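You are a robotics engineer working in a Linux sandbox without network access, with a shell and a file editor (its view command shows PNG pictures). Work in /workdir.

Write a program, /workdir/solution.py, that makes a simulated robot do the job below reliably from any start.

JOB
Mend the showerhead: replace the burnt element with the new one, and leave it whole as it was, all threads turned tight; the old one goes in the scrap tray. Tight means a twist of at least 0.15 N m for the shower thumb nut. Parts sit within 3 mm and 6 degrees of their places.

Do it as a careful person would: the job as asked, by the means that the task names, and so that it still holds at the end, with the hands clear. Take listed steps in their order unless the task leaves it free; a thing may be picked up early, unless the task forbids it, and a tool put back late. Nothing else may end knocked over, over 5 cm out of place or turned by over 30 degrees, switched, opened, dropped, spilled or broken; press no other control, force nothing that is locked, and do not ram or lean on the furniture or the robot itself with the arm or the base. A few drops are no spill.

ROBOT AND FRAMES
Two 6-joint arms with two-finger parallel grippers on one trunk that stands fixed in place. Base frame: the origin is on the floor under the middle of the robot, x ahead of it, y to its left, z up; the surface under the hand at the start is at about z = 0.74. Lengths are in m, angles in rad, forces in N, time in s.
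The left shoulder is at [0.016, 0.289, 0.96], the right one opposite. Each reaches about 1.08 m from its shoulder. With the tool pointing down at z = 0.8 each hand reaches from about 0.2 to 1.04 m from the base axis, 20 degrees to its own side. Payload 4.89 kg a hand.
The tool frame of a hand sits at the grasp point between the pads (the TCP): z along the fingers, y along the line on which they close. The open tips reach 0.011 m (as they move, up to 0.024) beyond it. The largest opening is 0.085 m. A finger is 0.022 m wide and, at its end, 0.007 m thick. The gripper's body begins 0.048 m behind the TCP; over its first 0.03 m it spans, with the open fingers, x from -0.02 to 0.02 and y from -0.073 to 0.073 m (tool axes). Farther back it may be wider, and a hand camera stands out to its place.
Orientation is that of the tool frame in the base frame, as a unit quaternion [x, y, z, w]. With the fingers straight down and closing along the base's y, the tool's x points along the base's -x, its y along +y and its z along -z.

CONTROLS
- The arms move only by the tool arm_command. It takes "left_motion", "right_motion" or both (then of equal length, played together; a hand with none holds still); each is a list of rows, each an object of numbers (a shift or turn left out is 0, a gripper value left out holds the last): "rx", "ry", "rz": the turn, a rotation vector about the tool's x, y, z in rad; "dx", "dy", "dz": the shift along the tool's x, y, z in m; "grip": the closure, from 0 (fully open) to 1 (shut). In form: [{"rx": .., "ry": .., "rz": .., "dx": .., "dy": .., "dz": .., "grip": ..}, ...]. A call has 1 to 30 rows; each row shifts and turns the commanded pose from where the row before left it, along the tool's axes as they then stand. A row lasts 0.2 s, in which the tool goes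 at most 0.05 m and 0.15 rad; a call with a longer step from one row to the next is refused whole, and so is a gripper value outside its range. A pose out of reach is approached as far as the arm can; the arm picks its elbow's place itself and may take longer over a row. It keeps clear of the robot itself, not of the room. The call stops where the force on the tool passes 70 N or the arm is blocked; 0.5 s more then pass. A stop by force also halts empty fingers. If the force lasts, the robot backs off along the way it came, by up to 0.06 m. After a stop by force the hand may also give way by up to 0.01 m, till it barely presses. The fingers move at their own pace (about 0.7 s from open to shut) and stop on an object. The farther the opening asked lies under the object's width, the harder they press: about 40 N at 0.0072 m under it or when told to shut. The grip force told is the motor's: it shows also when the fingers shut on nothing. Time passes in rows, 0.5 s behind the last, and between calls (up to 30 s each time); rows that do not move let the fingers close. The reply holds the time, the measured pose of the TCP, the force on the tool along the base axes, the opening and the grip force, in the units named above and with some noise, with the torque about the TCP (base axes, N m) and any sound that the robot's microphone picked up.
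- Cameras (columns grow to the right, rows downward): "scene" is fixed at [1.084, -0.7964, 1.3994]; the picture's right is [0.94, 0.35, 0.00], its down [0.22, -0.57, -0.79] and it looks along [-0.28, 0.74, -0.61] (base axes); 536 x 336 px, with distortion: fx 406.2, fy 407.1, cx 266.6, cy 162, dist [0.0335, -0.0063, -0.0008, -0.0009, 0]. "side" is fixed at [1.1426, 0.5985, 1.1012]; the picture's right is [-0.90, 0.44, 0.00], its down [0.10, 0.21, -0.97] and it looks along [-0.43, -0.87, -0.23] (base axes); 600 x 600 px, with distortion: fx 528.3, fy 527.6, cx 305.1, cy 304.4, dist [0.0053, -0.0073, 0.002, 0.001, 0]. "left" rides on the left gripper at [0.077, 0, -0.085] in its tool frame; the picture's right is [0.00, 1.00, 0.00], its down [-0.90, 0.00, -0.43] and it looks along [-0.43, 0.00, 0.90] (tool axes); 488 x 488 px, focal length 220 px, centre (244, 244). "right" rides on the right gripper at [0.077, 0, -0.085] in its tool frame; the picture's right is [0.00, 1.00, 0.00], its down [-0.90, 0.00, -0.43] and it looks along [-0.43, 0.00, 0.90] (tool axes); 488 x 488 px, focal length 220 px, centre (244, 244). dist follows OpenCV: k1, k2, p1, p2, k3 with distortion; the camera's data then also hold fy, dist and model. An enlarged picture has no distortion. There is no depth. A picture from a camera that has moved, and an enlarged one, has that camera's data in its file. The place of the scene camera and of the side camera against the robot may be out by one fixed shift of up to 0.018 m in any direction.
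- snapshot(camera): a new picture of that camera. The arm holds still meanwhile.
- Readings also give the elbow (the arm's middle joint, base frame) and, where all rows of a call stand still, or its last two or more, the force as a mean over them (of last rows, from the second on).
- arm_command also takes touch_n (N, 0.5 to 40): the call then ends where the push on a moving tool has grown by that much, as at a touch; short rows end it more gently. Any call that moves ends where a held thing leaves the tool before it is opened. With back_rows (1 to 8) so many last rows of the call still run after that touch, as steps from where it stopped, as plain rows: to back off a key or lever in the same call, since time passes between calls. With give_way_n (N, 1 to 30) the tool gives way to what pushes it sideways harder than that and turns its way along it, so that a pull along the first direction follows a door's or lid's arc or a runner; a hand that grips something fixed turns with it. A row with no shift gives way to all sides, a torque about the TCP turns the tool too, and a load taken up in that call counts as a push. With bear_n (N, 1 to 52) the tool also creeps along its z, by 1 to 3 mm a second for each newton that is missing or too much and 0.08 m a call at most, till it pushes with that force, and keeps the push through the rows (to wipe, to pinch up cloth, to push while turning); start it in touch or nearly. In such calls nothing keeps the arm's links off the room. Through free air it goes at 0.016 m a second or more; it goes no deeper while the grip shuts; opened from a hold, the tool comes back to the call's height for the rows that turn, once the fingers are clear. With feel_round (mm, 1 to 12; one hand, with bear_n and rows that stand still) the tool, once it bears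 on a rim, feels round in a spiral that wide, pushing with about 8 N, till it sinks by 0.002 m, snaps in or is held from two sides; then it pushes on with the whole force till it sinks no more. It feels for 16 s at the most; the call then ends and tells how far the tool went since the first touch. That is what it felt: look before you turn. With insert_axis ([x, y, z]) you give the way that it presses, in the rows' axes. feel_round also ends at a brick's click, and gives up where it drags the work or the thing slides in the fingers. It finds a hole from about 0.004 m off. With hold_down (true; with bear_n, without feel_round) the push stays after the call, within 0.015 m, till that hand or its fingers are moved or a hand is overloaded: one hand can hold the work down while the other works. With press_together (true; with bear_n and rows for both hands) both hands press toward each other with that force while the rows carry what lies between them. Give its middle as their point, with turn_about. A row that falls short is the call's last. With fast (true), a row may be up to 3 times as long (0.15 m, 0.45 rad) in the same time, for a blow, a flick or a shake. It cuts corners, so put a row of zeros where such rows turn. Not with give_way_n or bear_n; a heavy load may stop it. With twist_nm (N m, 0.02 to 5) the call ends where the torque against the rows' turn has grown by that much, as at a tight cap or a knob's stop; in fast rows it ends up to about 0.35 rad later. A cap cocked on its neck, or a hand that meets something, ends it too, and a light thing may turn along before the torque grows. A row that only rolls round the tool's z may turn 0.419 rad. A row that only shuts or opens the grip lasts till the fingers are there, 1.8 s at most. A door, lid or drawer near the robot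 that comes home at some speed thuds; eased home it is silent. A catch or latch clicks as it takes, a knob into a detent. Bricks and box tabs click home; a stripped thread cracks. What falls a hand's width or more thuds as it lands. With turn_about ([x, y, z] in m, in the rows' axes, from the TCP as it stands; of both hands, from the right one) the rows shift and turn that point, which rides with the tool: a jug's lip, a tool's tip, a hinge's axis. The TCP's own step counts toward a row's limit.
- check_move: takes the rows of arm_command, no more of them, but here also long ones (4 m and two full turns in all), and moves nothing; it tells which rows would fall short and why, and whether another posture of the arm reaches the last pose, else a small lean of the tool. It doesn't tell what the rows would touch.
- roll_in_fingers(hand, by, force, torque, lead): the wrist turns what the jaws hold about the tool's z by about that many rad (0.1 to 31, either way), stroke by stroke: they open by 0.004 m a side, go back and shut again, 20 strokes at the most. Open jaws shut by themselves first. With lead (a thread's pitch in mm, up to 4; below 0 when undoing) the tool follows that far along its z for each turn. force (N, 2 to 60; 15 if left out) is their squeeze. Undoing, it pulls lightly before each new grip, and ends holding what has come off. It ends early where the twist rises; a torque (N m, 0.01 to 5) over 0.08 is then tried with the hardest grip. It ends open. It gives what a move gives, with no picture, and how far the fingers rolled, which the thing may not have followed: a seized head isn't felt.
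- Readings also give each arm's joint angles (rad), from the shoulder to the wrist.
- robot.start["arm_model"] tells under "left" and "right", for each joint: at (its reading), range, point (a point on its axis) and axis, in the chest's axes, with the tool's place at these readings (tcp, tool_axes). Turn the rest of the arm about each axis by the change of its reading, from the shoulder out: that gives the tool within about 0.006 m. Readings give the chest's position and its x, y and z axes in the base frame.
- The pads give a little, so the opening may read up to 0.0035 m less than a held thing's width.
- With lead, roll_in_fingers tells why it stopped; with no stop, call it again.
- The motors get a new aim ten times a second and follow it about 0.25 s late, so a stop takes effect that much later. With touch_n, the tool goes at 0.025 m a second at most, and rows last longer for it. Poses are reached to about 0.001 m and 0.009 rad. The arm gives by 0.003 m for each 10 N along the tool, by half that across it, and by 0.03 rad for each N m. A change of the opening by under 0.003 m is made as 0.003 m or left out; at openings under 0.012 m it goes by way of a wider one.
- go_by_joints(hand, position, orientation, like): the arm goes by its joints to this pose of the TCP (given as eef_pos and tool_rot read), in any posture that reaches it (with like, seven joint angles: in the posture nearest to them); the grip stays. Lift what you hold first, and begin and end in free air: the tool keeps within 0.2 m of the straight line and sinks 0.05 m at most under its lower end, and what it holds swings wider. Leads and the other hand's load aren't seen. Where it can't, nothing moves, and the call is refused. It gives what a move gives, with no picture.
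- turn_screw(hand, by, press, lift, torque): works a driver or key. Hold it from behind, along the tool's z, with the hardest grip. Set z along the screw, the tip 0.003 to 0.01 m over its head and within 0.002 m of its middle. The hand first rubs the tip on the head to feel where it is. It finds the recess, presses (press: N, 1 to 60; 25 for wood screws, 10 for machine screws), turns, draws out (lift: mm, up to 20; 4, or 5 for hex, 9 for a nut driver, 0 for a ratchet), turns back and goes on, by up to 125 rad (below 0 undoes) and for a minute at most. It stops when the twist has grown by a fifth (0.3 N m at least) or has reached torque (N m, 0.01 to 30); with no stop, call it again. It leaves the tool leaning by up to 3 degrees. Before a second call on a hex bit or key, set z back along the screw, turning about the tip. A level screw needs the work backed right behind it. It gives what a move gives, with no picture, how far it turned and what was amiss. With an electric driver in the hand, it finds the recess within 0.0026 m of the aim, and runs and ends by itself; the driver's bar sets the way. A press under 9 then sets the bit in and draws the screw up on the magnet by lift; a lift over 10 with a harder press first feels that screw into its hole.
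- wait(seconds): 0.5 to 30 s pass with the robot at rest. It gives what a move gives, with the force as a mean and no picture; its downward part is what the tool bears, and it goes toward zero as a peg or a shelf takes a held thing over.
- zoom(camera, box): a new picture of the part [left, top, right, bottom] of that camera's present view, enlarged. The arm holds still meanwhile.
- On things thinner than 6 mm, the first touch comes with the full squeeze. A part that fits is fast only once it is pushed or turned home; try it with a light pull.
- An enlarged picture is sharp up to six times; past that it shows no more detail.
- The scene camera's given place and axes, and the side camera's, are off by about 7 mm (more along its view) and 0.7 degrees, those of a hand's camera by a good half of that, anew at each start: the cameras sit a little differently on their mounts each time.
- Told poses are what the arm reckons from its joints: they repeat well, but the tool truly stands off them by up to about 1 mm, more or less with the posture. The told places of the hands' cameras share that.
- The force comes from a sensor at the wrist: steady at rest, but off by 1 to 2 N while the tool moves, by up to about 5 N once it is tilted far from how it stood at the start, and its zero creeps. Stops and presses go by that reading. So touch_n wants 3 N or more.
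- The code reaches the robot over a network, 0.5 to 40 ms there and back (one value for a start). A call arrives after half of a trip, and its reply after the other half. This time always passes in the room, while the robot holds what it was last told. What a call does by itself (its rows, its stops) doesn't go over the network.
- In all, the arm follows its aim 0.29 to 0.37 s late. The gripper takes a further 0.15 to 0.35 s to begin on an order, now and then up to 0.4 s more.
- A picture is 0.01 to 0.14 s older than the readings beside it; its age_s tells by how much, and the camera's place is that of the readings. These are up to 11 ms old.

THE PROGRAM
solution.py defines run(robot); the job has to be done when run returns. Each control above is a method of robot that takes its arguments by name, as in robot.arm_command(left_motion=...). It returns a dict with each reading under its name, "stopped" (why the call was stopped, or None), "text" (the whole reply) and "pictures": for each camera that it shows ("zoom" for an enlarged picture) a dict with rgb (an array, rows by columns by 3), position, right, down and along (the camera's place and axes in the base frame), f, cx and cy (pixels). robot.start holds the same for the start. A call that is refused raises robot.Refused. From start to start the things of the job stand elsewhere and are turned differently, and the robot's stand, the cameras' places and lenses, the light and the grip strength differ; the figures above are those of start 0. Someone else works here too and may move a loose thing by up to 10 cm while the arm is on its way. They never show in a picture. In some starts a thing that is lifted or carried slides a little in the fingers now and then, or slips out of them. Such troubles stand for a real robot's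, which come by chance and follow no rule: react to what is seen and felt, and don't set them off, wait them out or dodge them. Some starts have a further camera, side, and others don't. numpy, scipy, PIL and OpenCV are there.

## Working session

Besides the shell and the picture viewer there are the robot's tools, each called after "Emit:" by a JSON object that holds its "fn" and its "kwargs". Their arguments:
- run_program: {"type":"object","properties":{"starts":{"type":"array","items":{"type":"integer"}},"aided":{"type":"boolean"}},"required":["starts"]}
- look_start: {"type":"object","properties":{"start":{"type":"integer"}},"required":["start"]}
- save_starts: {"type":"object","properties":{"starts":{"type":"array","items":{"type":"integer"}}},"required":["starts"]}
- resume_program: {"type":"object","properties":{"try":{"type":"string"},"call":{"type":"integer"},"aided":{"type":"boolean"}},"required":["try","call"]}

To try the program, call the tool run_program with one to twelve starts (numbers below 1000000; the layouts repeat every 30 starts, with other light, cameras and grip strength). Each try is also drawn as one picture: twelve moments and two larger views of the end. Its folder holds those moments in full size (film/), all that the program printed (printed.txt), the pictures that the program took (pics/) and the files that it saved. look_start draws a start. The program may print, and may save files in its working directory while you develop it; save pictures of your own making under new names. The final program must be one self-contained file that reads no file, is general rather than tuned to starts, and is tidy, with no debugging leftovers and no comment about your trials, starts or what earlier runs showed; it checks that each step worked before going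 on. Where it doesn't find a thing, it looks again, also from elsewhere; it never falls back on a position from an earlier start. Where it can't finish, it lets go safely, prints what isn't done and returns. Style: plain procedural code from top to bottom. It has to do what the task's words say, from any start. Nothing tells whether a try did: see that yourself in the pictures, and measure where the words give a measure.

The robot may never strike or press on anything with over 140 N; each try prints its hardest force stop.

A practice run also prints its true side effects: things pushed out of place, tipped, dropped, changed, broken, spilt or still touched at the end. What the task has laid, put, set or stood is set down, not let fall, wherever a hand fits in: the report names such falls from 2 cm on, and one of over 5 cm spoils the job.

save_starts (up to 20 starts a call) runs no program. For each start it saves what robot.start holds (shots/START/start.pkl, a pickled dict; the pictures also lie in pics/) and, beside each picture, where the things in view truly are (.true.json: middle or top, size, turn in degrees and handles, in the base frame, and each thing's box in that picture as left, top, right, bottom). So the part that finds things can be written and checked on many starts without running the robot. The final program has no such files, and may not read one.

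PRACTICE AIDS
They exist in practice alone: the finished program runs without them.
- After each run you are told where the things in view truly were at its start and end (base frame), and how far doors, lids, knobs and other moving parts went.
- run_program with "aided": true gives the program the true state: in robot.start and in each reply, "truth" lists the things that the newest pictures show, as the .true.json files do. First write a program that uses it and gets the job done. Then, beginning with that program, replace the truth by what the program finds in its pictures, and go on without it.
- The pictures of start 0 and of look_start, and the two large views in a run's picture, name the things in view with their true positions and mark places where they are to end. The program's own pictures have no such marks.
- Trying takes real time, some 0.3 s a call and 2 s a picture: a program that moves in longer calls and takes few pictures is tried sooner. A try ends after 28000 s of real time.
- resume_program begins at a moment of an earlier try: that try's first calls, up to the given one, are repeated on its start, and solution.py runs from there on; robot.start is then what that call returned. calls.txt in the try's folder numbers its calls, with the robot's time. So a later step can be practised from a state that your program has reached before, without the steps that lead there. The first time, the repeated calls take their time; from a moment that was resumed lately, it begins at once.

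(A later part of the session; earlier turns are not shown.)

```bash
cd /workdir && ls && cat dev/build.sh && cat src/a_head.py src/b_see.py
```

```text
__pycache__
dev
m.png
m2.png
mont.py
pics
runs
shots
solution.py
src
start0
#!/bin/bash
# build.sh [dev] [extra.py]: src/*.py (+ logging wrapper) -> solution.py
cd /workdir; cat src/*.py > solution.py
if [ "$1" = dev ]; then cat dev/wrap.py >> solution.py; shift; for f in "$@"; do cat $f >> solution.py; done; fi
python3 -m py_compile solution.py && wc -l solution.py
"""Mend the showerhead: take it apart, swap the element, build it up again, scrap the old one.

From the bottom, the rod in the body carries: element, heating chamber, water spreader, spray
rose, sealing washer and thumb nut.  The right hand does the repair; it presses on the nut while
turning it, which keeps the body from turning along.  The left hand takes the burnt element to
the scrap tray if that is too far for the right one.  Lengths are in m and angles in rad.
"""
import cv2
import numpy as np
from scipy.optimize import least_squares
from scipy.spatial.transform import Rotation


class Trouble(Exception):
    """A step went wrong; it may be tried again."""


# ---------------------------------------------------------------- the kit and the robot

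def ring(radius, z, count=60, x=0.0, lobes=0.0):
    """Points and tangents of a level circle; lobes is the depth of twelve grip flutes."""
    a = np.arange(count) * 2 * np.pi / count
    r, slope = radius + lobes * np.cos(12 * a), -12 * lobes * np.sin(12 * a)
    c, s = np.cos(a), np.sin(a)
    tangents = np.c_[slope * c - r * s, slope * s + r * c, 0 * a]
    return np.c_[x + r * c, r * s, z + 0 * a, tangents / np.linalg.norm(tangents, axis=1, keepdims=True)]


def rectangle(half_x, half_y, z):
    """Points and tangents of a level rectangle."""
    rows = []
    for side in (-1, 1):
        rows += [(x, side * half_y, z, 1, 0, 0) for x in np.arange(0.0006 - half_x, half_x, 0.0008)]
        rows += [(side * half_x, y, z, 0, 1, 0) for y in np.arange(0.0006 - half_y, half_y, 0.0008)]
    return np.array(rows)


# A shape stands on its origin, its foot.  seat: the height of that over the board when fitted.
# width: its size between the pads.  tips: how far over its foot the finger tips take it.
# play: how far it may tilt and still slide down the rod.  squeeze: the opening asked, if not shut.
# rings: edges that look the same however it is turned.  keys: edges that repeat every `period`.
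# solid: cylinders (radius, bottom, top) that hide what is behind them.
ELEMENT = dict(
    radius=0.023, height=0.033, seat=0.030, width=0.023, tips=0.016, play=0.05, period=np.pi,
    rings=np.r_[ring(0.009, 0.033), ring(0.0040, 0.033, 30)],
    keys=np.r_[rectangle(0.022, 0.0075, 0.005), ring(0.0034, 0.005, 24, 0.017), ring(0.0034, 0.005, 24, -0.017)],
    solid=[(0.012, 0.005, 0.029), (0.009, 0.029, 0.033)])
SHAPES = {
    'new element': ELEMENT,
    'burnt element': ELEMENT,
    'chamber': dict(
        radius=0.0285, height=0.040, seat=0.030, width=0.057, tips=0.024, play=0.06,
        rings=np.r_[ring(0.0281, 0.040, 90), ring(0.0285, 0.0, 90), ring(0.004, 0.040, 30)],
        solid=[(0.0285, 0.0, 0.040)]),
    'spreader': dict(
        radius=0.024, height=0.008, seat=0.070, width=0.047, tips=0.0015, play=0.1,
        rings=np.r_[ring(0.024, 0.008, 90), ring(0.024, 0.0, 90), ring(0.0041, 0.008, 30)],
        solid=[(0.024, 0.0, 0.008)]),
    'rose': dict(
        radius=0.058, height=0.064, seat=0.034, width=0.028, tips=0.0525, play=0.04,
        solid=[(0.058, 0.0, 0.012), (0.052, 0.012, 0.03), (0.048, 0.03, 0.051), (0.014, 0.051, 0.064)]),
    'washer': dict(
        radius=0.0115, height=0.005, seat=0.098, width=0.023, tips=0.001, play=0.25, squeeze=0.0205,
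        rings=np.r_[ring(0.0115, 0.005), ring(0.0115, 0.0), ring(0.0042, 0.005, 30)],
        solid=[(0.0115, 0.0, 0.005)]),
    'nut': dict(
        radius=0.015, height=0.016, seat=0.103, width=0.030, tips=0.002, play=0.11, period=np.pi / 6,
        rings=np.r_[ring(0.0138, 0.0147), ring(0.0142, 0.0013)],
        keys=np.r_[ring(0.0138, 0.0147, 144, lobes=0.0006), ring(0.0142, 0.0013, 144, lobes=0.0006)],
        solid=[(0.0137, 0.001, 0.0146)]),
    'body': dict(
        radius=0.058, height=0.1087, seat=0.0, period=np.pi,
        rings=np.r_[ring(0.0582, 0.040, 120), ring(0.0542, 0.040, 120), ring(0.002, 0.1087, 24)],
        keys=np.r_[ring(0.0018, 0.041, 16, 0.017), ring(0.0018, 0.041, 16, -0.017)],
        solid=[]),
}
COVERS = ['chamber', 'spreader', 'rose', 'washer', 'nut']          # what sits over the element
HOLE_RINGS = ((0.021, 16), (0.028, 24), (0.035, 24), (0.042, 32))  # the rose's spray holes
HOLES = np.concatenate([ring(r, 0.051, n)[:, :3] for r, n in HOLE_RINGS])
TRAY_SIZE, TRAY_FLOOR, TRAY_RIM = (0.09, 0.11), 0.004, 0.022
THREAD, LEAD = 0.005, 0.001 / (2 * np.pi)     # the length of the nut's thread, and its advance per rad
TIGHT = 0.24                                  # N m, with a margin over the 0.15 that is asked
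BOARD_LEVEL = 0.748                           # roughly; it is measured by touch

BASES = {'left': np.array([0.06, 0.42]), 'right': np.array([0.06, -0.42])}
RESTS = {'left': [0.5, 0.45, 1.12, 0.0, 0.0], 'right': [0.5, -0.45, 1.12, 0.0, 0.0]}
REACH = 0.875                                 # from an arm's base, with the tool pointing down
SIDEWAYS = -np.pi / 2                         # the working yaw; it keeps the camera off the leaflet
SWING = 2.8                                   # how far the wrist rolls either way from its middle
GIVE = 0.0005                                 # how far the aim must sink for each newton of push
LOOKOUTS = ((0.76, -0.15), (0.76, -0.4), (0.7, 0.0))     # from where the right camera sees the board
UP = np.array([0.0, 0.0, 1.0])

# How far a fit may stray from its first guess: three shifts and three turns.
STANDING = np.array([0.02, 0.02, 1e-5, 1e-5, 1e-5, 0.3])
IN_HAND = np.array([0.005, 0.005, 0.003, 0.1, 0.1, 0.3])
SQUASHED = np.array([1e-4, 1e-4, 0.003, 0.1, 0.1, 0.3])
LOOSELY = np.array([0.02, 0.02, 0.004, 0.02, 0.02, 0.3])


def spin(yaw):
    return Rotation.from_euler('z', yaw).as_matrix()


def yaw_of(axes):
    return np.arctan2(axes[1, 0], axes[0, 0])


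def wrapped(angle, period):
    return (angle + period / 2) % period - period / 2


def span_from(hand, place):
    return np.linalg.norm(place[..., :2] - BASES[hand], axis=-1)


def tip_reach(gap):
    """How far the finger tips stand beyond the TCP at this opening."""
    return np.sqrt(0.057 ** 2 - (gap / 2 - 0.005) ** 2) - 0.0325


# ---------------------------------------------------------------- measuring in a picture

def make_view(picture, fix, blockers=()):
    """A picture with its camera's corrected place; blockers tell which points lie in the hand."""
    axes = np.stack([picture[k] for k in ('right', 'down', 'along')], 1)
    return dict(picture=picture, rgb=picture['rgb'].astype(np.float32), blockers=list(blockers),
                eye=picture['position'] + axes @ fix[:3], axes=axes @ Rotation.from_rotvec(fix[3:]).as_matrix(),
                f=picture['f'], centre=np.array([picture['cx'], picture['cy']]))


def project(view, points):
    local = (points - view['eye']) @ view['axes']
    return local[..., :2] / np.maximum(local[..., 2:], 1e-3) * view['f'] + view['centre']


def sample(image, pixels):
    """The image at a two-dimensional array of pixel places; zero outside it."""
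    return cv2.remap(image, pixels.astype(np.float32), None, cv2.INTER_LINEAR)


def solid_blocker(name, foot, axes, margin):
    def inside(points):
        local = (points - foot) @ axes
        r, z = np.hypot(local[..., 0], local[..., 1]), local[..., 2]
        hit = np.zeros(r.shape, bool)
        for radius, bottom, top in SHAPES[name]['solid']:
            hit |= (r < radius + margin) & (z > bottom - margin) & (z < top + margin)
        return hit
    return inside


def finger_blocker(tcp, tool, gap):
    def inside(points):
        x, y, z = np.moveaxis(np.abs((points - tcp) @ tool + [0, 0, 1]), -1, 0)
        outer = gap / 2 + np.where(z < 1.008, 0.04, 0.011)
        return (x < 0.014) & (y > gap / 2 - 0.001) & (y < outer) & (z < 1.001 + tip_reach(gap))
    return inside


def visible_edges(view, name, edges, foot, axes):
    """Those edges of a shape that the camera can see, with their normals in the picture."""
    points = edges[:, :3] @ axes.T + foot
    pixels = project(view, points)
    tangents = project(view, points + 0.0002 * edges[:, 3:] @ axes.T) - pixels
    normals = tangents[:, ::-1] * [1, -1] / np.linalg.norm(tangents, axis=1, keepdims=True)
    sight = points[:, None] + (view['eye'] - points)[:, None] * np.linspace(0.006, 0.8, 70)[:, None]
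    seen = ((pixels > 5) & (pixels < np.array(view['rgb'].shape[1::-1]) - 6)).all(1)
    for inside in view['blockers'] + [solid_blocker(name, foot, axes, -0.0003)]:
        seen &= ~inside(sight).any(1)
    return edges[seen, :3], normals[seen]


def edge_strength(view, pixels, normals):
    """How steeply the picture changes across and along these normals at these pixel places."""
    if 'slopes' not in view:
        image = cv2.GaussianBlur(np.log(view['rgb'] + 30), (0, 0), 1.8)
        gy, gx = np.gradient(image, axis=(0, 1))
        view['slopes'] = np.stack([(gx * gx).mean(2), (gx * gy).mean(2), (gy * gy).mean(2)], -1)
    xx, xy, yy = np.moveaxis(sample(view['slopes'], pixels), -1, 0)
    nx, ny = normals[..., 0], normals[..., 1]
    across = np.maximum(xx * nx * nx + 2 * xy * nx * ny + yy * ny * ny, 0)
    return np.sqrt(across), np.sqrt(np.maximum(xx + yy - across, 0))


def edge_score(view, pixels, normals):
    """For each row of pixel places, how well the picture has edges there with these normals."""
    across, along = edge_strength(view, pixels, normals)
    return ((across - 1.5 * along) / (np.hypot(across, along) + 0.02)).mean(-1)


def moved(foot, axes, change):
    return foot + change[:3], Rotation.from_rotvec(change[3:]).as_matrix() @ axes


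def robust(misses):
    """Misses in pixels, with the large ones softened, weighted like a dozen independent ones."""
    return np.sign(misses) * np.sqrt(np.log1p((misses / 0.8) ** 2) * 12 / max(len(misses), 12))


def refine(view, name, edges, foot, axes, slack):
    """Pull a shape onto the nearest edges.  Gives its pose and the share of its edges that were met."""
    image = cv2.GaussianBlur(np.log(view['rgb'] + 30), (0, 0), 0.9)
    change = np.zeros(6)
    for width in (4.0, 3.0, 2.0):
        pose = moved(foot, axes, change)
        points, normals = visible_edges(view, name, edges, *pose)
        if len(points) < 20:
            return foot, axes, 0.0
        pixels = project(view, points @ pose[1].T + pose[0])
        steps = np.arange(-2 * width, 2 * width + 0.1, 0.25)
        line = sample(image, pixels[:, None] + normals[:, None] * steps[:, None])
        slope = np.linalg.norm(line[:, 4:] - line[:, :-4], axis=2)
        peak = np.where((slope[:, 1:-1] >= slope[:, :-2]) & (slope[:, 1:-1] >= slope[:, 2:]), slope[:, 1:-1], 0)
        best = (np.sqrt(peak) * np.exp(-(steps[3:-3] / width) ** 2 / 2)).argmax(1)
        target = pixels + normals * steps[3:-3][best, None]
        strong = peak[np.arange(len(best)), best] > 0.025

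        def misses(change):
            place, turn = moved(foot, axes, change)
            return ((project(view, points @ turn.T + place) - target) * normals).sum(1)

        change = least_squares(lambda x: np.r_[robust(misses(x)[strong]), x / slack], change,
                               x_scale=slack, max_nfev=12).x
    across, along = edge_strength(view, target[None], normals)
    near = np.abs(misses(change)) < 0.0004 * view['f'] / np.linalg.norm(foot - view['eye'])
    return (*moved(foot, axes, change), np.mean(strong & near & (across > 2.5 * along)))


def best_turn(view, name, foot, axes):
    """The turn about its own axis at which a shape's keys meet the picture best, with its score."""
    shape, found = SHAPES[name], [(-1.0, 0.0)]
    for yaw in np.arange(-shape['period'] / 2, shape['period'] / 2, 0.035):
        turn = axes @ spin(yaw)
        points, normals = visible_edges(view, name, shape['keys'], foot, turn)
        if len(points) >= 12:
            found.append((edge_score(view, project(view, points @ turn.T + foot)[None], normals)[0], yaw))
    score, yaw = max(found)
    return axes @ spin(yaw), score


def best_shifts(view, name, edges, foot, axes, span, count):
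    """The level shifts of up to span at which these edges meet the picture best."""
    points, normals = visible_edges(view, name, edges, foot, axes)
    if len(points) < 20:
        return []
    steps = np.arange(-span, span, max(2 * np.linalg.norm(foot - view['eye']) / view['f'], span / 45))
    shifts = np.stack(np.meshgrid(steps, steps, [0.0]), -1).reshape(-1, 3)
    score = edge_score(view, project(view, points @ axes.T + foot + shifts[:, None]), normals)
    grid = score.reshape(len(steps), -1).astype(np.float32)
    peaks = np.flatnonzero(grid == cv2.dilate(grid, np.ones((5, 5))))
    return shifts[peaks[np.argsort(-score[peaks])[:count]]]


def fit_outline(view, name, foot, axes, span, slack):
    """Pose of a shape near the given one, and the share of its edges that the picture confirms."""
    shape, found = SHAPES[name], [(foot, axes, 0.0)]
    for shift in best_shifts(view, name, shape['rings'], foot, axes, span, 3):
        place, turn, share = refine(view, name, shape['rings'], foot + shift, axes, slack)
        if 'keys' in shape:
            turn = best_turn(view, name, place, turn)[0]
            edges = shape['keys'] if name == 'nut' else np.r_[shape['rings'], shape['keys']]
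            place, turn, share = refine(view, name, edges, place, turn, slack)
        found.append((place, turn, share))
    return max(found, key=lambda fit: fit[2])


def dark_dots(view):
    grey = cv2.GaussianBlur(view['rgb'].mean(2), (0, 0), 0.7)
    ground = cv2.morphologyEx(grey, cv2.MORPH_CLOSE, cv2.getStructuringElement(cv2.MORPH_ELLIPSE, (17, 17)))
    dark = 1 - grey / (ground + 1)
    _, _, boxes, middles = cv2.connectedComponentsWithStats(((dark > 0.25) & (ground > 40)).astype(np.uint8))
    w, h, area = boxes[:, 2:].T
    return middles[(area >= 6) & (area <= 170) & (np.maximum(w, h) < 1.8 * np.minimum(w, h)) & (area > 0.6 * w * h)]


def fit_rose(view, name, foot, axes, span, slack):
    """Pose of the rose from its spray holes, the share of them found, and the pairs (hole, pixel)."""
    dots = dark_dots(view)
    if len(dots) < 20:
        return foot, axes, 0.0, None
    steps = np.arange(-span, span, 0.0008)
    shifts = np.stack(np.meshgrid(steps, steps), -1).reshape(-1, 2)
    eye = (view['eye'] - foot) @ axes - HOLES[0, 2] * UP
    rays = np.c_[(dots - view['centre']) / view['f'], np.ones(len(dots))] @ view['axes'].T @ axes
    best = (-1.0, None)
    for lift in np.unique((np.arange(-3, 3.1, 0.5) * slack[2]).round(3)):
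        flat = eye[:2] + rays[:, :2] * (lift - eye[2]) / rays[:, 2:]
        middles = shifts + (eye[:2] - shifts) * lift / eye[2]
        radii = np.linalg.norm(flat - middles[:, None], axis=2)
        off = np.abs(radii[..., None] - [r for r, _ in HOLE_RINGS]).min(2)
        votes = np.exp(-(off / 0.0007) ** 2).sum(1)
        if votes.max() > best[0]:
            best = (votes.max(), foot + axes @ np.r_[middles[votes.argmax()], lift])

    def pairs(place, turn, within):
        gaps = np.linalg.norm(project(view, HOLES @ turn.T + place)[:, None] - dots, axis=2)
        near = gaps.min(1) < within * view['f'] / np.linalg.norm(place - view['eye'])
        return HOLES[near], dots[gaps.argmin(1)[near]], near.sum() - 0.02 * gaps.min(1)[near].sum()

    foot = best[1]
    axes = max((axes @ spin(yaw) for yaw in np.arange(-np.pi / 8, np.pi / 8, 0.015)),
               key=lambda turn: pairs(foot, turn, 0.0015)[2])
    change = np.zeros(6)
    for within in (0.0025, 0.0015, 0.0006):
        holes, pixels, _ = pairs(*moved(foot, axes, change), within)

        def misses(change):
            place, turn = moved(foot, axes, change)
            return np.r_[3 * robust((project(view, holes @ turn.T + place) - pixels).ravel()), change / slack]

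        change = least_squares(misses, change, x_scale=slack).x
    return (*moved(foot, axes, change), len(holes) / len(HOLES), (holes, pixels))


def camera_fix(sightings, foot, axes):
    """The hand camera's error on its mount, from pictures of the resting rose at several wrist angles."""
    def misses(x):
        turn, place = spin(x[8]) @ axes, foot + [x[6], x[7], 0]
        off = [(project(make_view(picture, x[:6]), holes @ turn.T + place) - pixels).ravel()
               for picture, holes, pixels in sightings]
        return np.concatenate(off + [x[:3] / 0.008, x[3:6] / 0.012])

    result = least_squares(misses, np.zeros(9), x_scale=1e-3)
    return result.x[:6], foot + [*result.x[6:8], 0], np.sqrt(np.mean(result.fun ** 2))
```

```bash
cd /workdir && cat src/c_top.py src/d_move.py src/e_find.py
```

```text
# ---------------------------------------------------------------- the board, seen from above

CELL = 0.002
GRID = np.stack(np.meshgrid(np.arange(0.5, 1.1, CELL), np.arange(-0.8, 0.5, CELL), indexing='ij'), -1)


def disc(radius):
    return cv2.getStructuringElement(cv2.MORPH_ELLIPSE, (2 * round(radius / CELL) + 1,) * 2)


def patches(mask, least):
    """The connected parts of a mask that cover at least that area, the largest first."""
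    count, labels, boxes, _ = cv2.connectedComponentsWithStats(mask.astype(np.uint8), connectivity=4)
    order = sorted(range(1, count), key=lambda k: -boxes[k, 4])
    return [labels == k for k in order if boxes[k, 4] * CELL ** 2 >= least]


def top_view(view, level):
    """The picture laid onto a level: its colours, and what of it the fingers leave in sight."""
    pixels = project(view, np.dstack([GRID, np.full(GRID.shape[:2], level)]))
    shade = np.log(sample(cv2.GaussianBlur(view['rgb'], (0, 0), 0.7), pixels) + 12)
    return shade, ((pixels > 3) & (pixels < view['centre'] * [1.98, 1.15])).all(2)


def read_board(view, level):
    """Masks of the bare wood and of the things that lie on it."""
    shade, seen = top_view(view, level)
    tint = shade - shade.mean(2, keepdims=True)
    wood = np.median(tint[seen & (tint[..., 0] - tint[..., 2] > 0.2)], 0)
    gx, gy = np.gradient(cv2.GaussianBlur(shade, (0, 0), 0.8), axis=(0, 1))
    edges = np.sqrt((gx ** 2 + gy ** 2).mean(2))
    plain = seen & (np.linalg.norm(tint - wood, axis=2) < 0.6 * np.linalg.norm(wood)) & (edges < 0.06)
    plain = cv2.morphologyEx(plain.astype(np.uint8), cv2.MORPH_OPEN, disc(0.004))
    pieces = patches(plain, 0.003)
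    if not pieces:
        raise Trouble('the repair board is not in view')
    board = cv2.fillConvexPoly(0 * plain, cv2.convexHull(cv2.findNonZero(pieces[0].astype(np.uint8))), 1)
    things = cv2.morphologyEx(board & ~np.any(pieces, 0), cv2.MORPH_OPEN, disc(0.008))
    return (board > 0) & (things == 0), things > 0


def read_tray(view, level):
    """The middle of the red scrap tray, or None."""
    shade, seen = top_view(view, level + TRAY_RIM)
    red = seen & (shade[..., 0] - shade[..., 1] - 2 * np.maximum(shade[..., 1] - shade[..., 2], 0) > 0.3)
    for patch in patches(cv2.morphologyEx(red.astype(np.uint8), cv2.MORPH_CLOSE, disc(0.004)), 0.003):
        outline = cv2.convexHull(GRID[patch].astype(np.float32))
        middle, size, _ = cv2.minAreaRect(outline)
        if np.abs(np.sort(size) - TRAY_SIZE).max() < 0.015 and cv2.contourArea(outline) > 0.88 * np.prod(size):
            return np.r_[middle, level]
    return None


# ---------------------------------------------------------------- moving
# An aim is x, y, z, yaw and lean of a TCP; with no lean its fingers point straight down.

def call(job, control, **arguments):
    try:
        job['now'].update(getattr(job['robot'], control)(**arguments))
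    except job['robot'].Refused as refusal:
        raise Trouble(f'{control} was refused: {refusal}')
    return job['now']


def tool_axes(aim):
    return spin(aim[3]) @ np.diag([-1.0, 1.0, -1.0]) @ Rotation.from_euler('y', aim[4]).as_matrix()


def pose(job, hand):
    now = job['now']
    return np.array(now[hand + '_eef_pos']), Rotation.from_quat(now[hand + '_tool_rot']).as_matrix()


def gap_of(job, hand):
    return job['now'][hand + '_finger_gap']


def middle_yaw(job, hand):
    """The yaw at which the wrist is in the middle of its range."""
    return job['now'][hand + '_joint angles'][0]


def measured_aim(job, hand):
    tcp, tool = pose(job, hand)
    middle = middle_yaw(job, hand)
    return np.r_[tcp, middle + wrapped(yaw_of(-tool) - middle, 2 * np.pi), np.arcsin(tool[2, 0])]


def shifted(aim, x=0.0, y=0.0, z=0.0, yaw=0.0):
    return aim + [x, y, z, yaw, 0.0]


def plan_rows(start, legs, step, roll):
    """Rows along legs, each an aim or a finger opening, and the aim after each row."""
    rows, aims = [], [start]
    for leg in legs:
        if np.isscalar(leg):
            rows.append({'grip': float(np.clip(1 - leg / 0.085, 0, 1))})
            aims.append(aims[-1])
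            continue
        way = leg - aims[-1]
        turn_step = roll if leg[4] == aims[-1][4] == 0 and np.linalg.norm(way[:3]) < 0.0015 else 0.14
        count = int(np.ceil(max(np.linalg.norm(way[:3]) / step, np.linalg.norm(way[3:]) / turn_step, 1)))
        for aim in np.linspace(aims[-1], leg, count + 1)[1:]:
            tool = tool_axes(aims[-1])
            row = np.r_[tool.T @ (aim - aims[-1])[:3], Rotation.from_matrix(tool.T @ tool_axes(aim)).as_rotvec()]
            rows.append(dict(zip(('dx', 'dy', 'dz', 'rx', 'ry', 'rz'), row.round(7).tolist())))
            aims.append(aim)
    return rows, aims


def check_hold(job, hand):
    held = job['held']
    if not held or held['hand'] != hand:
        return
    slack = gap_of(job, hand) - SHAPES[held['name']]['width']
    if not -0.008 < slack < 0.002 or 'left the tool' in (job['now']['stopped'] or ''):
        job['held'] = None
        raise Trouble(f"the {held['name']} is not between the fingers")


def move(job, hand, *legs, step=0.04, roll=0.4, **guard):
    """Go along the legs.  With a guard (touch_n or twist_nm), tells whether that ended the move."""
    rows, aims = plan_rows(job['aim'][hand], legs, step, roll)
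    for first in range(0, len(rows), 30):
        stopped = call(job, 'arm_command', **{hand + '_motion': rows[first:first + 30]}, **guard)['stopped']
        path = aims[first:first + 31]
        job['aim'][hand] = path[-1]
        if stopped:
            here = measured_aim(job, hand)
            line = np.linspace(path[:-1], path[1:], 50).reshape(-1, 5)
            job['aim'][hand] = line[np.linalg.norm((line - here) * [1, 1, 1, 0.1, 0.1], axis=1).argmin()]
            job['aim'][hand][2] = here[2]
        check_hold(job, hand)
        if stopped and not guard:
            raise Trouble(f'the {hand} hand was {stopped}')
        if stopped:
            return True
    return False


def settle(job, hand, aim):
    """Make a short move that ends exactly at the aim, whatever went before."""
    call(job, 'go_by_joints', hand=hand, position=aim[:3].tolist(), like=job['now'][hand + '_joint angles'],
         orientation=Rotation.from_matrix(tool_axes(aim)).as_quat().tolist())
    job['aim'][hand] = aim
    check_hold(job, hand)


def lower(job, hand, z, step=0.003):
    """Go down to z or to a touch.  Gives the height reached."""
    goal = np.r_[job['aim'][hand][:2], z, job['aim'][hand][3:]]
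    move(job, hand, goal, step=step, touch_n=5)
    return pose(job, hand)[0][2]


def push_of(job, hand):
    return job['now'][hand + '_contact_force'][2]


def press(job, force):
    """Let the right hand bear down with that force on what it grips."""
    for _ in range(4):
        missing = force - (push_of(job, 'right') - job['held']['idle_push'])
        if abs(missing) < 2:
            return
        move(job, 'right', shifted(job['aim']['right'], z=-GIVE * min(missing, 10)), step=0.003)


def clear_height(job):
    """The TCP height at which the fingers, or what they hold, pass over the showerhead."""
    held = job['held']
    return job['level'] + (max(0.124 + np.linalg.norm(held['foot']), 0.155) if held else 0.155)


def rise(job, hand, step=0.04):
    aim = job['aim'][hand]
    if aim[2] < clear_height(job) - 0.001:
        move(job, hand, shifted(aim, z=clear_height(job) - aim[2]), step=step)


def rest(job, hand):
    """Take the hand up and back over the leaflet, out of the way."""
    home = np.array(RESTS[hand])
    if not np.allclose(job['aim'][hand], home):
        rise(job, hand)
        x, y = job['aim'][hand][:2]
        move(job, hand, np.r_[min(x, 0.68), y, home[2:]], home)


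def travel(job, hand, place, yaw=SIDEWAYS, z=None, lean=0.0):
    """Bring the TCP over a place, at the clear height or at z, by a way that is free."""
    rest(job, 'left' if hand == 'right' else 'right')
    rise(job, hand)
    goal = np.r_[place[:2], z or clear_height(job), yaw, lean]
    if job['aim'][hand][0] < 0.6:
        move(job, hand, np.r_[0.68, goal[1], RESTS[hand][2:]], goal)
    elif np.abs(goal - job['aim'][hand]).max() > 0.01:
        move(job, hand, goal)
    settle(job, hand, goal)


# ---------------------------------------------------------------- finding things

def picture_view(job, hand, picture):
    """The view of a hand's camera, whose place is reckoned from the TCP so that the two agree."""
    tcp, tool = pose(job, hand)
    picture = dict(picture, position=tcp + tool @ job['cameras'][hand]['eye'])
    return make_view(picture, job['fix'][hand], [finger_blocker(tcp, tool, gap_of(job, hand))])


def look_round(job, hand):
    return picture_view(job, hand, call(job, 'snapshot', camera=hand)['pictures'][hand])


def look_at(job, hand, point, radius):
    """An enlarged view of what lies within radius of a point."""
    tcp, tool = pose(job, hand)
    camera = job['cameras'][hand]
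    local = ((point - tcp) @ tool - camera['eye']) @ camera['axes']
    size = 2 * camera['centre']
    half = np.clip(camera['f'] * radius / local[2], size[0] / 12, size[0] / 2)
    middle = np.clip(camera['centre'] + camera['f'] * local[:2] / local[2], half, size - half)
    box = np.r_[middle - half, middle + half].round().astype(int).tolist()
    return picture_view(job, hand, call(job, 'zoom', camera=hand, box=box)['pictures']['zoom'])


def colour_fits(view, name, foot, axes):
    """Tell apart parts on the board that have like outlines, by the colour of their tops."""
    top = ring(0.0068, SHAPES[name]['height'], 24)[:, :3] @ axes.T + foot
    red, green, _ = np.median(sample(view['rgb'], project(view, top)[None])[0], 0)
    bright = green > 1.3 * np.median(view['rgb'][..., 1])
    return {'washer': red > 1.6 * green, 'new element': bright, 'burnt element': not bright}.get(name, True)


def measure(job, hand, name, foot, axes, span, slack):
    """Look at a part that is within span of the given pose.  Gives its foot and axes, or None."""
    shape = SHAPES[name]
    view = look_at(job, hand, foot + axes[:, 2] * shape['height'] / 2, 1.25 * shape['radius'] + span + 0.006)
    foot, axes, share = (fit_rose if name == 'rose' else fit_outline)(view, name, foot, axes, span, slack)[:3]
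    on_board = foot[2] < job['level'] + 0.01
    return (foot, axes) if share > 0.45 and (not on_board or colour_fits(view, name, foot, axes)) else None


def survey(job, lookout=LOOKOUTS[0]):
    """Look down on the whole board.  Gives the view and the mask of the things on it."""
    travel(job, 'right', lookout, yaw=0.0, z=job['level'] + 0.41)
    view = look_round(job, 'right')
    job['bare'], things = read_board(view, job['level'])
    tray = read_tray(view, job['level'])
    if tray is not None:
        job['tray'] = tray
    return view, things


def outline_on_board(view, name, foot, level):
    """Mask of the board that a standing part covers or hides."""
    shape, mask = SHAPES[name], np.zeros(GRID.shape[:2], bool)
    for radius, bottom, top in shape['solid'] + [(shape['radius'], 0.0, 0.04 if name == 'body' else 0.005)]:
        for z in foot[2] + np.linspace(bottom, top, 4):
            scale = (view['eye'][2] - level) / (view['eye'][2] - z)
            middle = view['eye'][:2] + (foot[:2] - view['eye'][:2]) * scale
            mask |= np.linalg.norm(GRID - middle, axis=2) < radius * scale + 0.007
    return mask


def candidates(job, name, lookout):
    """Places of the things on the board that could be this part, the likeliest first."""
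    view, things = survey(job, lookout)
    others = {n: foot for n, foot in job['places'].items() if n != name}
    if name == 'body':
        others = {n: foot for n, foot in others.items() if n not in job['fitted']}
    known = np.zeros_like(things)
    for other, foot in others.items():
        known |= outline_on_board(view, other, foot, job['level'])
    if job['tray'] is not None:
        known |= np.linalg.norm(GRID - job['tray'][:2], axis=2) < 0.075
    near_known = cv2.dilate(known.astype(np.uint8), disc(0.004)) > 0
    shape, found = SHAPES[name], []
    for patch in patches(cv2.morphologyEx((things & ~known).astype(np.uint8), cv2.MORPH_OPEN, disc(0.006)), 0.0003):
        middle = np.r_[GRID[patch].mean(0), job['level']]
        middle += (view['eye'] - middle) * [1, 1, 0] * shape['height'] / 2 / (view['eye'][2] - job['level'])
        misfit = abs(np.log(np.sqrt(patch.sum() / np.pi) * CELL / (shape['radius'] + 0.006)))
        if misfit < 0.7:
            found.append((misfit + near_known[patch].any(), middle))
    return [middle for _, middle in sorted(found, key=lambda pair: pair[0])[:3]]


def search(job, name, inspect):
    """Inspect the last known place of a thing, then likely places seen from several viewpoints."""
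    if name in job['places']:
        found = inspect(job['places'][name], 0.012)
        if found:
            return found
    for lookout in LOOKOUTS:
        for place in candidates(job, name, lookout):
            found = inspect(place, 0.035)
            if found:
                return found
    raise Trouble(f'the {name} was not found')


def hover(job, hand, place):
    """Bring the hand over a place, or as near to that as it reaches."""
    nearer = min(REACH / span_from(hand, place), 1.0)
    travel(job, hand, BASES[hand] + (place[:2] - BASES[hand]) * nearer)


def seat_of(job, name):
    return job['places']['body'] + UP * SHAPES[name]['seat']


def measure_body(job, place, span):
    """Find the rod by the rose's holes or by the body's rim.  Gives the body's foot and axes, or None."""
    for mark in ('rose', 'body') if 'rose' in job['fitted'] else ('body', 'rose'):
        foot = np.r_[place[:2], job['level'] + SHAPES[mark]['seat']]
        found = measure(job, 'right', mark, foot, np.eye(3), span, STANDING if job['calibrated'] else LOOSELY)
        if found:
            job['places']['body'] = np.r_[found[0][:2], job['level']]
            job['places'].update({name: seat_of(job, name) for name in job['fitted']})
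            return job['places']['body'], found[1]
    return None


def find_body(job):
    def inspect(place, span):
        hover(job, 'right', place)
        return measure_body(job, place, span)
    return search(job, 'body', inspect)


def find_loose(job, hand, name):
    """Find a part that stands on the board.  Gives its foot and axes."""
    def inspect(place, span):
        hover(job, hand, place)
        return measure(job, hand, name, np.r_[place[:2], job['level']], np.eye(3), span, STANDING)
    foot, axes = search(job, name, inspect)
    job['places'][name] = foot
    return foot, axes


def find_on_rod(job, name):
    """Gives the foot and axes of a part if it sits on its seat as the topmost one, else None."""
    find_body(job)
    found = measure(job, 'right', name, seat_of(job, name), np.eye(3), 0.004, STANDING)
    job['fitted'] = [other for other in job['fitted'] if other != name]
    if found:
        job['fitted'].append(name)
        job['places'][name] = found[0]
    return found


def find_tray(job):
    for lookout in LOOKOUTS[::-1]:
        if job['tray'] is None:
            survey(job, lookout)
    if job['tray'] is None:
        raise Trouble('the scrap tray was not found')


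def free_spot(job, name):
    """A place on the board for this part that leaves room for those still to come off the rod."""
    survey(job)
    bare = job['bare'].copy()
    from_rod = np.linalg.norm(GRID - job['places']['body'][:2], axis=2)
    hull = cv2.convexHull(cv2.findNonZero(bare.astype(np.uint8)))
    board = cv2.fillConvexPoly(np.zeros(bare.shape, np.uint8), hull, 1)
    from_edge = cv2.distanceTransform(board, cv2.DIST_L2, 5) * CELL
    for part in sorted(set(job['fitted'] + [name]), key=lambda part: (-SHAPES[part]['radius'], part)):
        radius = max(SHAPES[part]['radius'], SHAPES[part]['width'] / 2 + 0.012)
        from_things = cv2.distanceTransform((bare | (board == 0)).astype(np.uint8), cv2.DIST_L2, 5) * CELL
        room = np.min([from_things - radius, 2 * (from_edge - radius), from_rod - 0.085 - radius], 0)
        hands = BASES if part == 'burnt element' else ['right']
        usable = np.all([span_from(hand, GRID) < REACH - 0.02 for hand in hands], 0)
        stretch = np.maximum(span_from('right', GRID) - (REACH - 0.09), 0)
        merit = np.where(usable, np.minimum(room, 0.045) - 0.03 * from_rod - 0.2 * stretch, -1)
        best = np.unravel_index(merit.argmax(), merit.shape)
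        if part == name and room[best] > 0.005:
            return np.r_[GRID[best], job['level']]
        bare &= np.linalg.norm(GRID - GRID[best], axis=2) > radius
    raise Trouble(f'there is no room on the board for the {name}')
```

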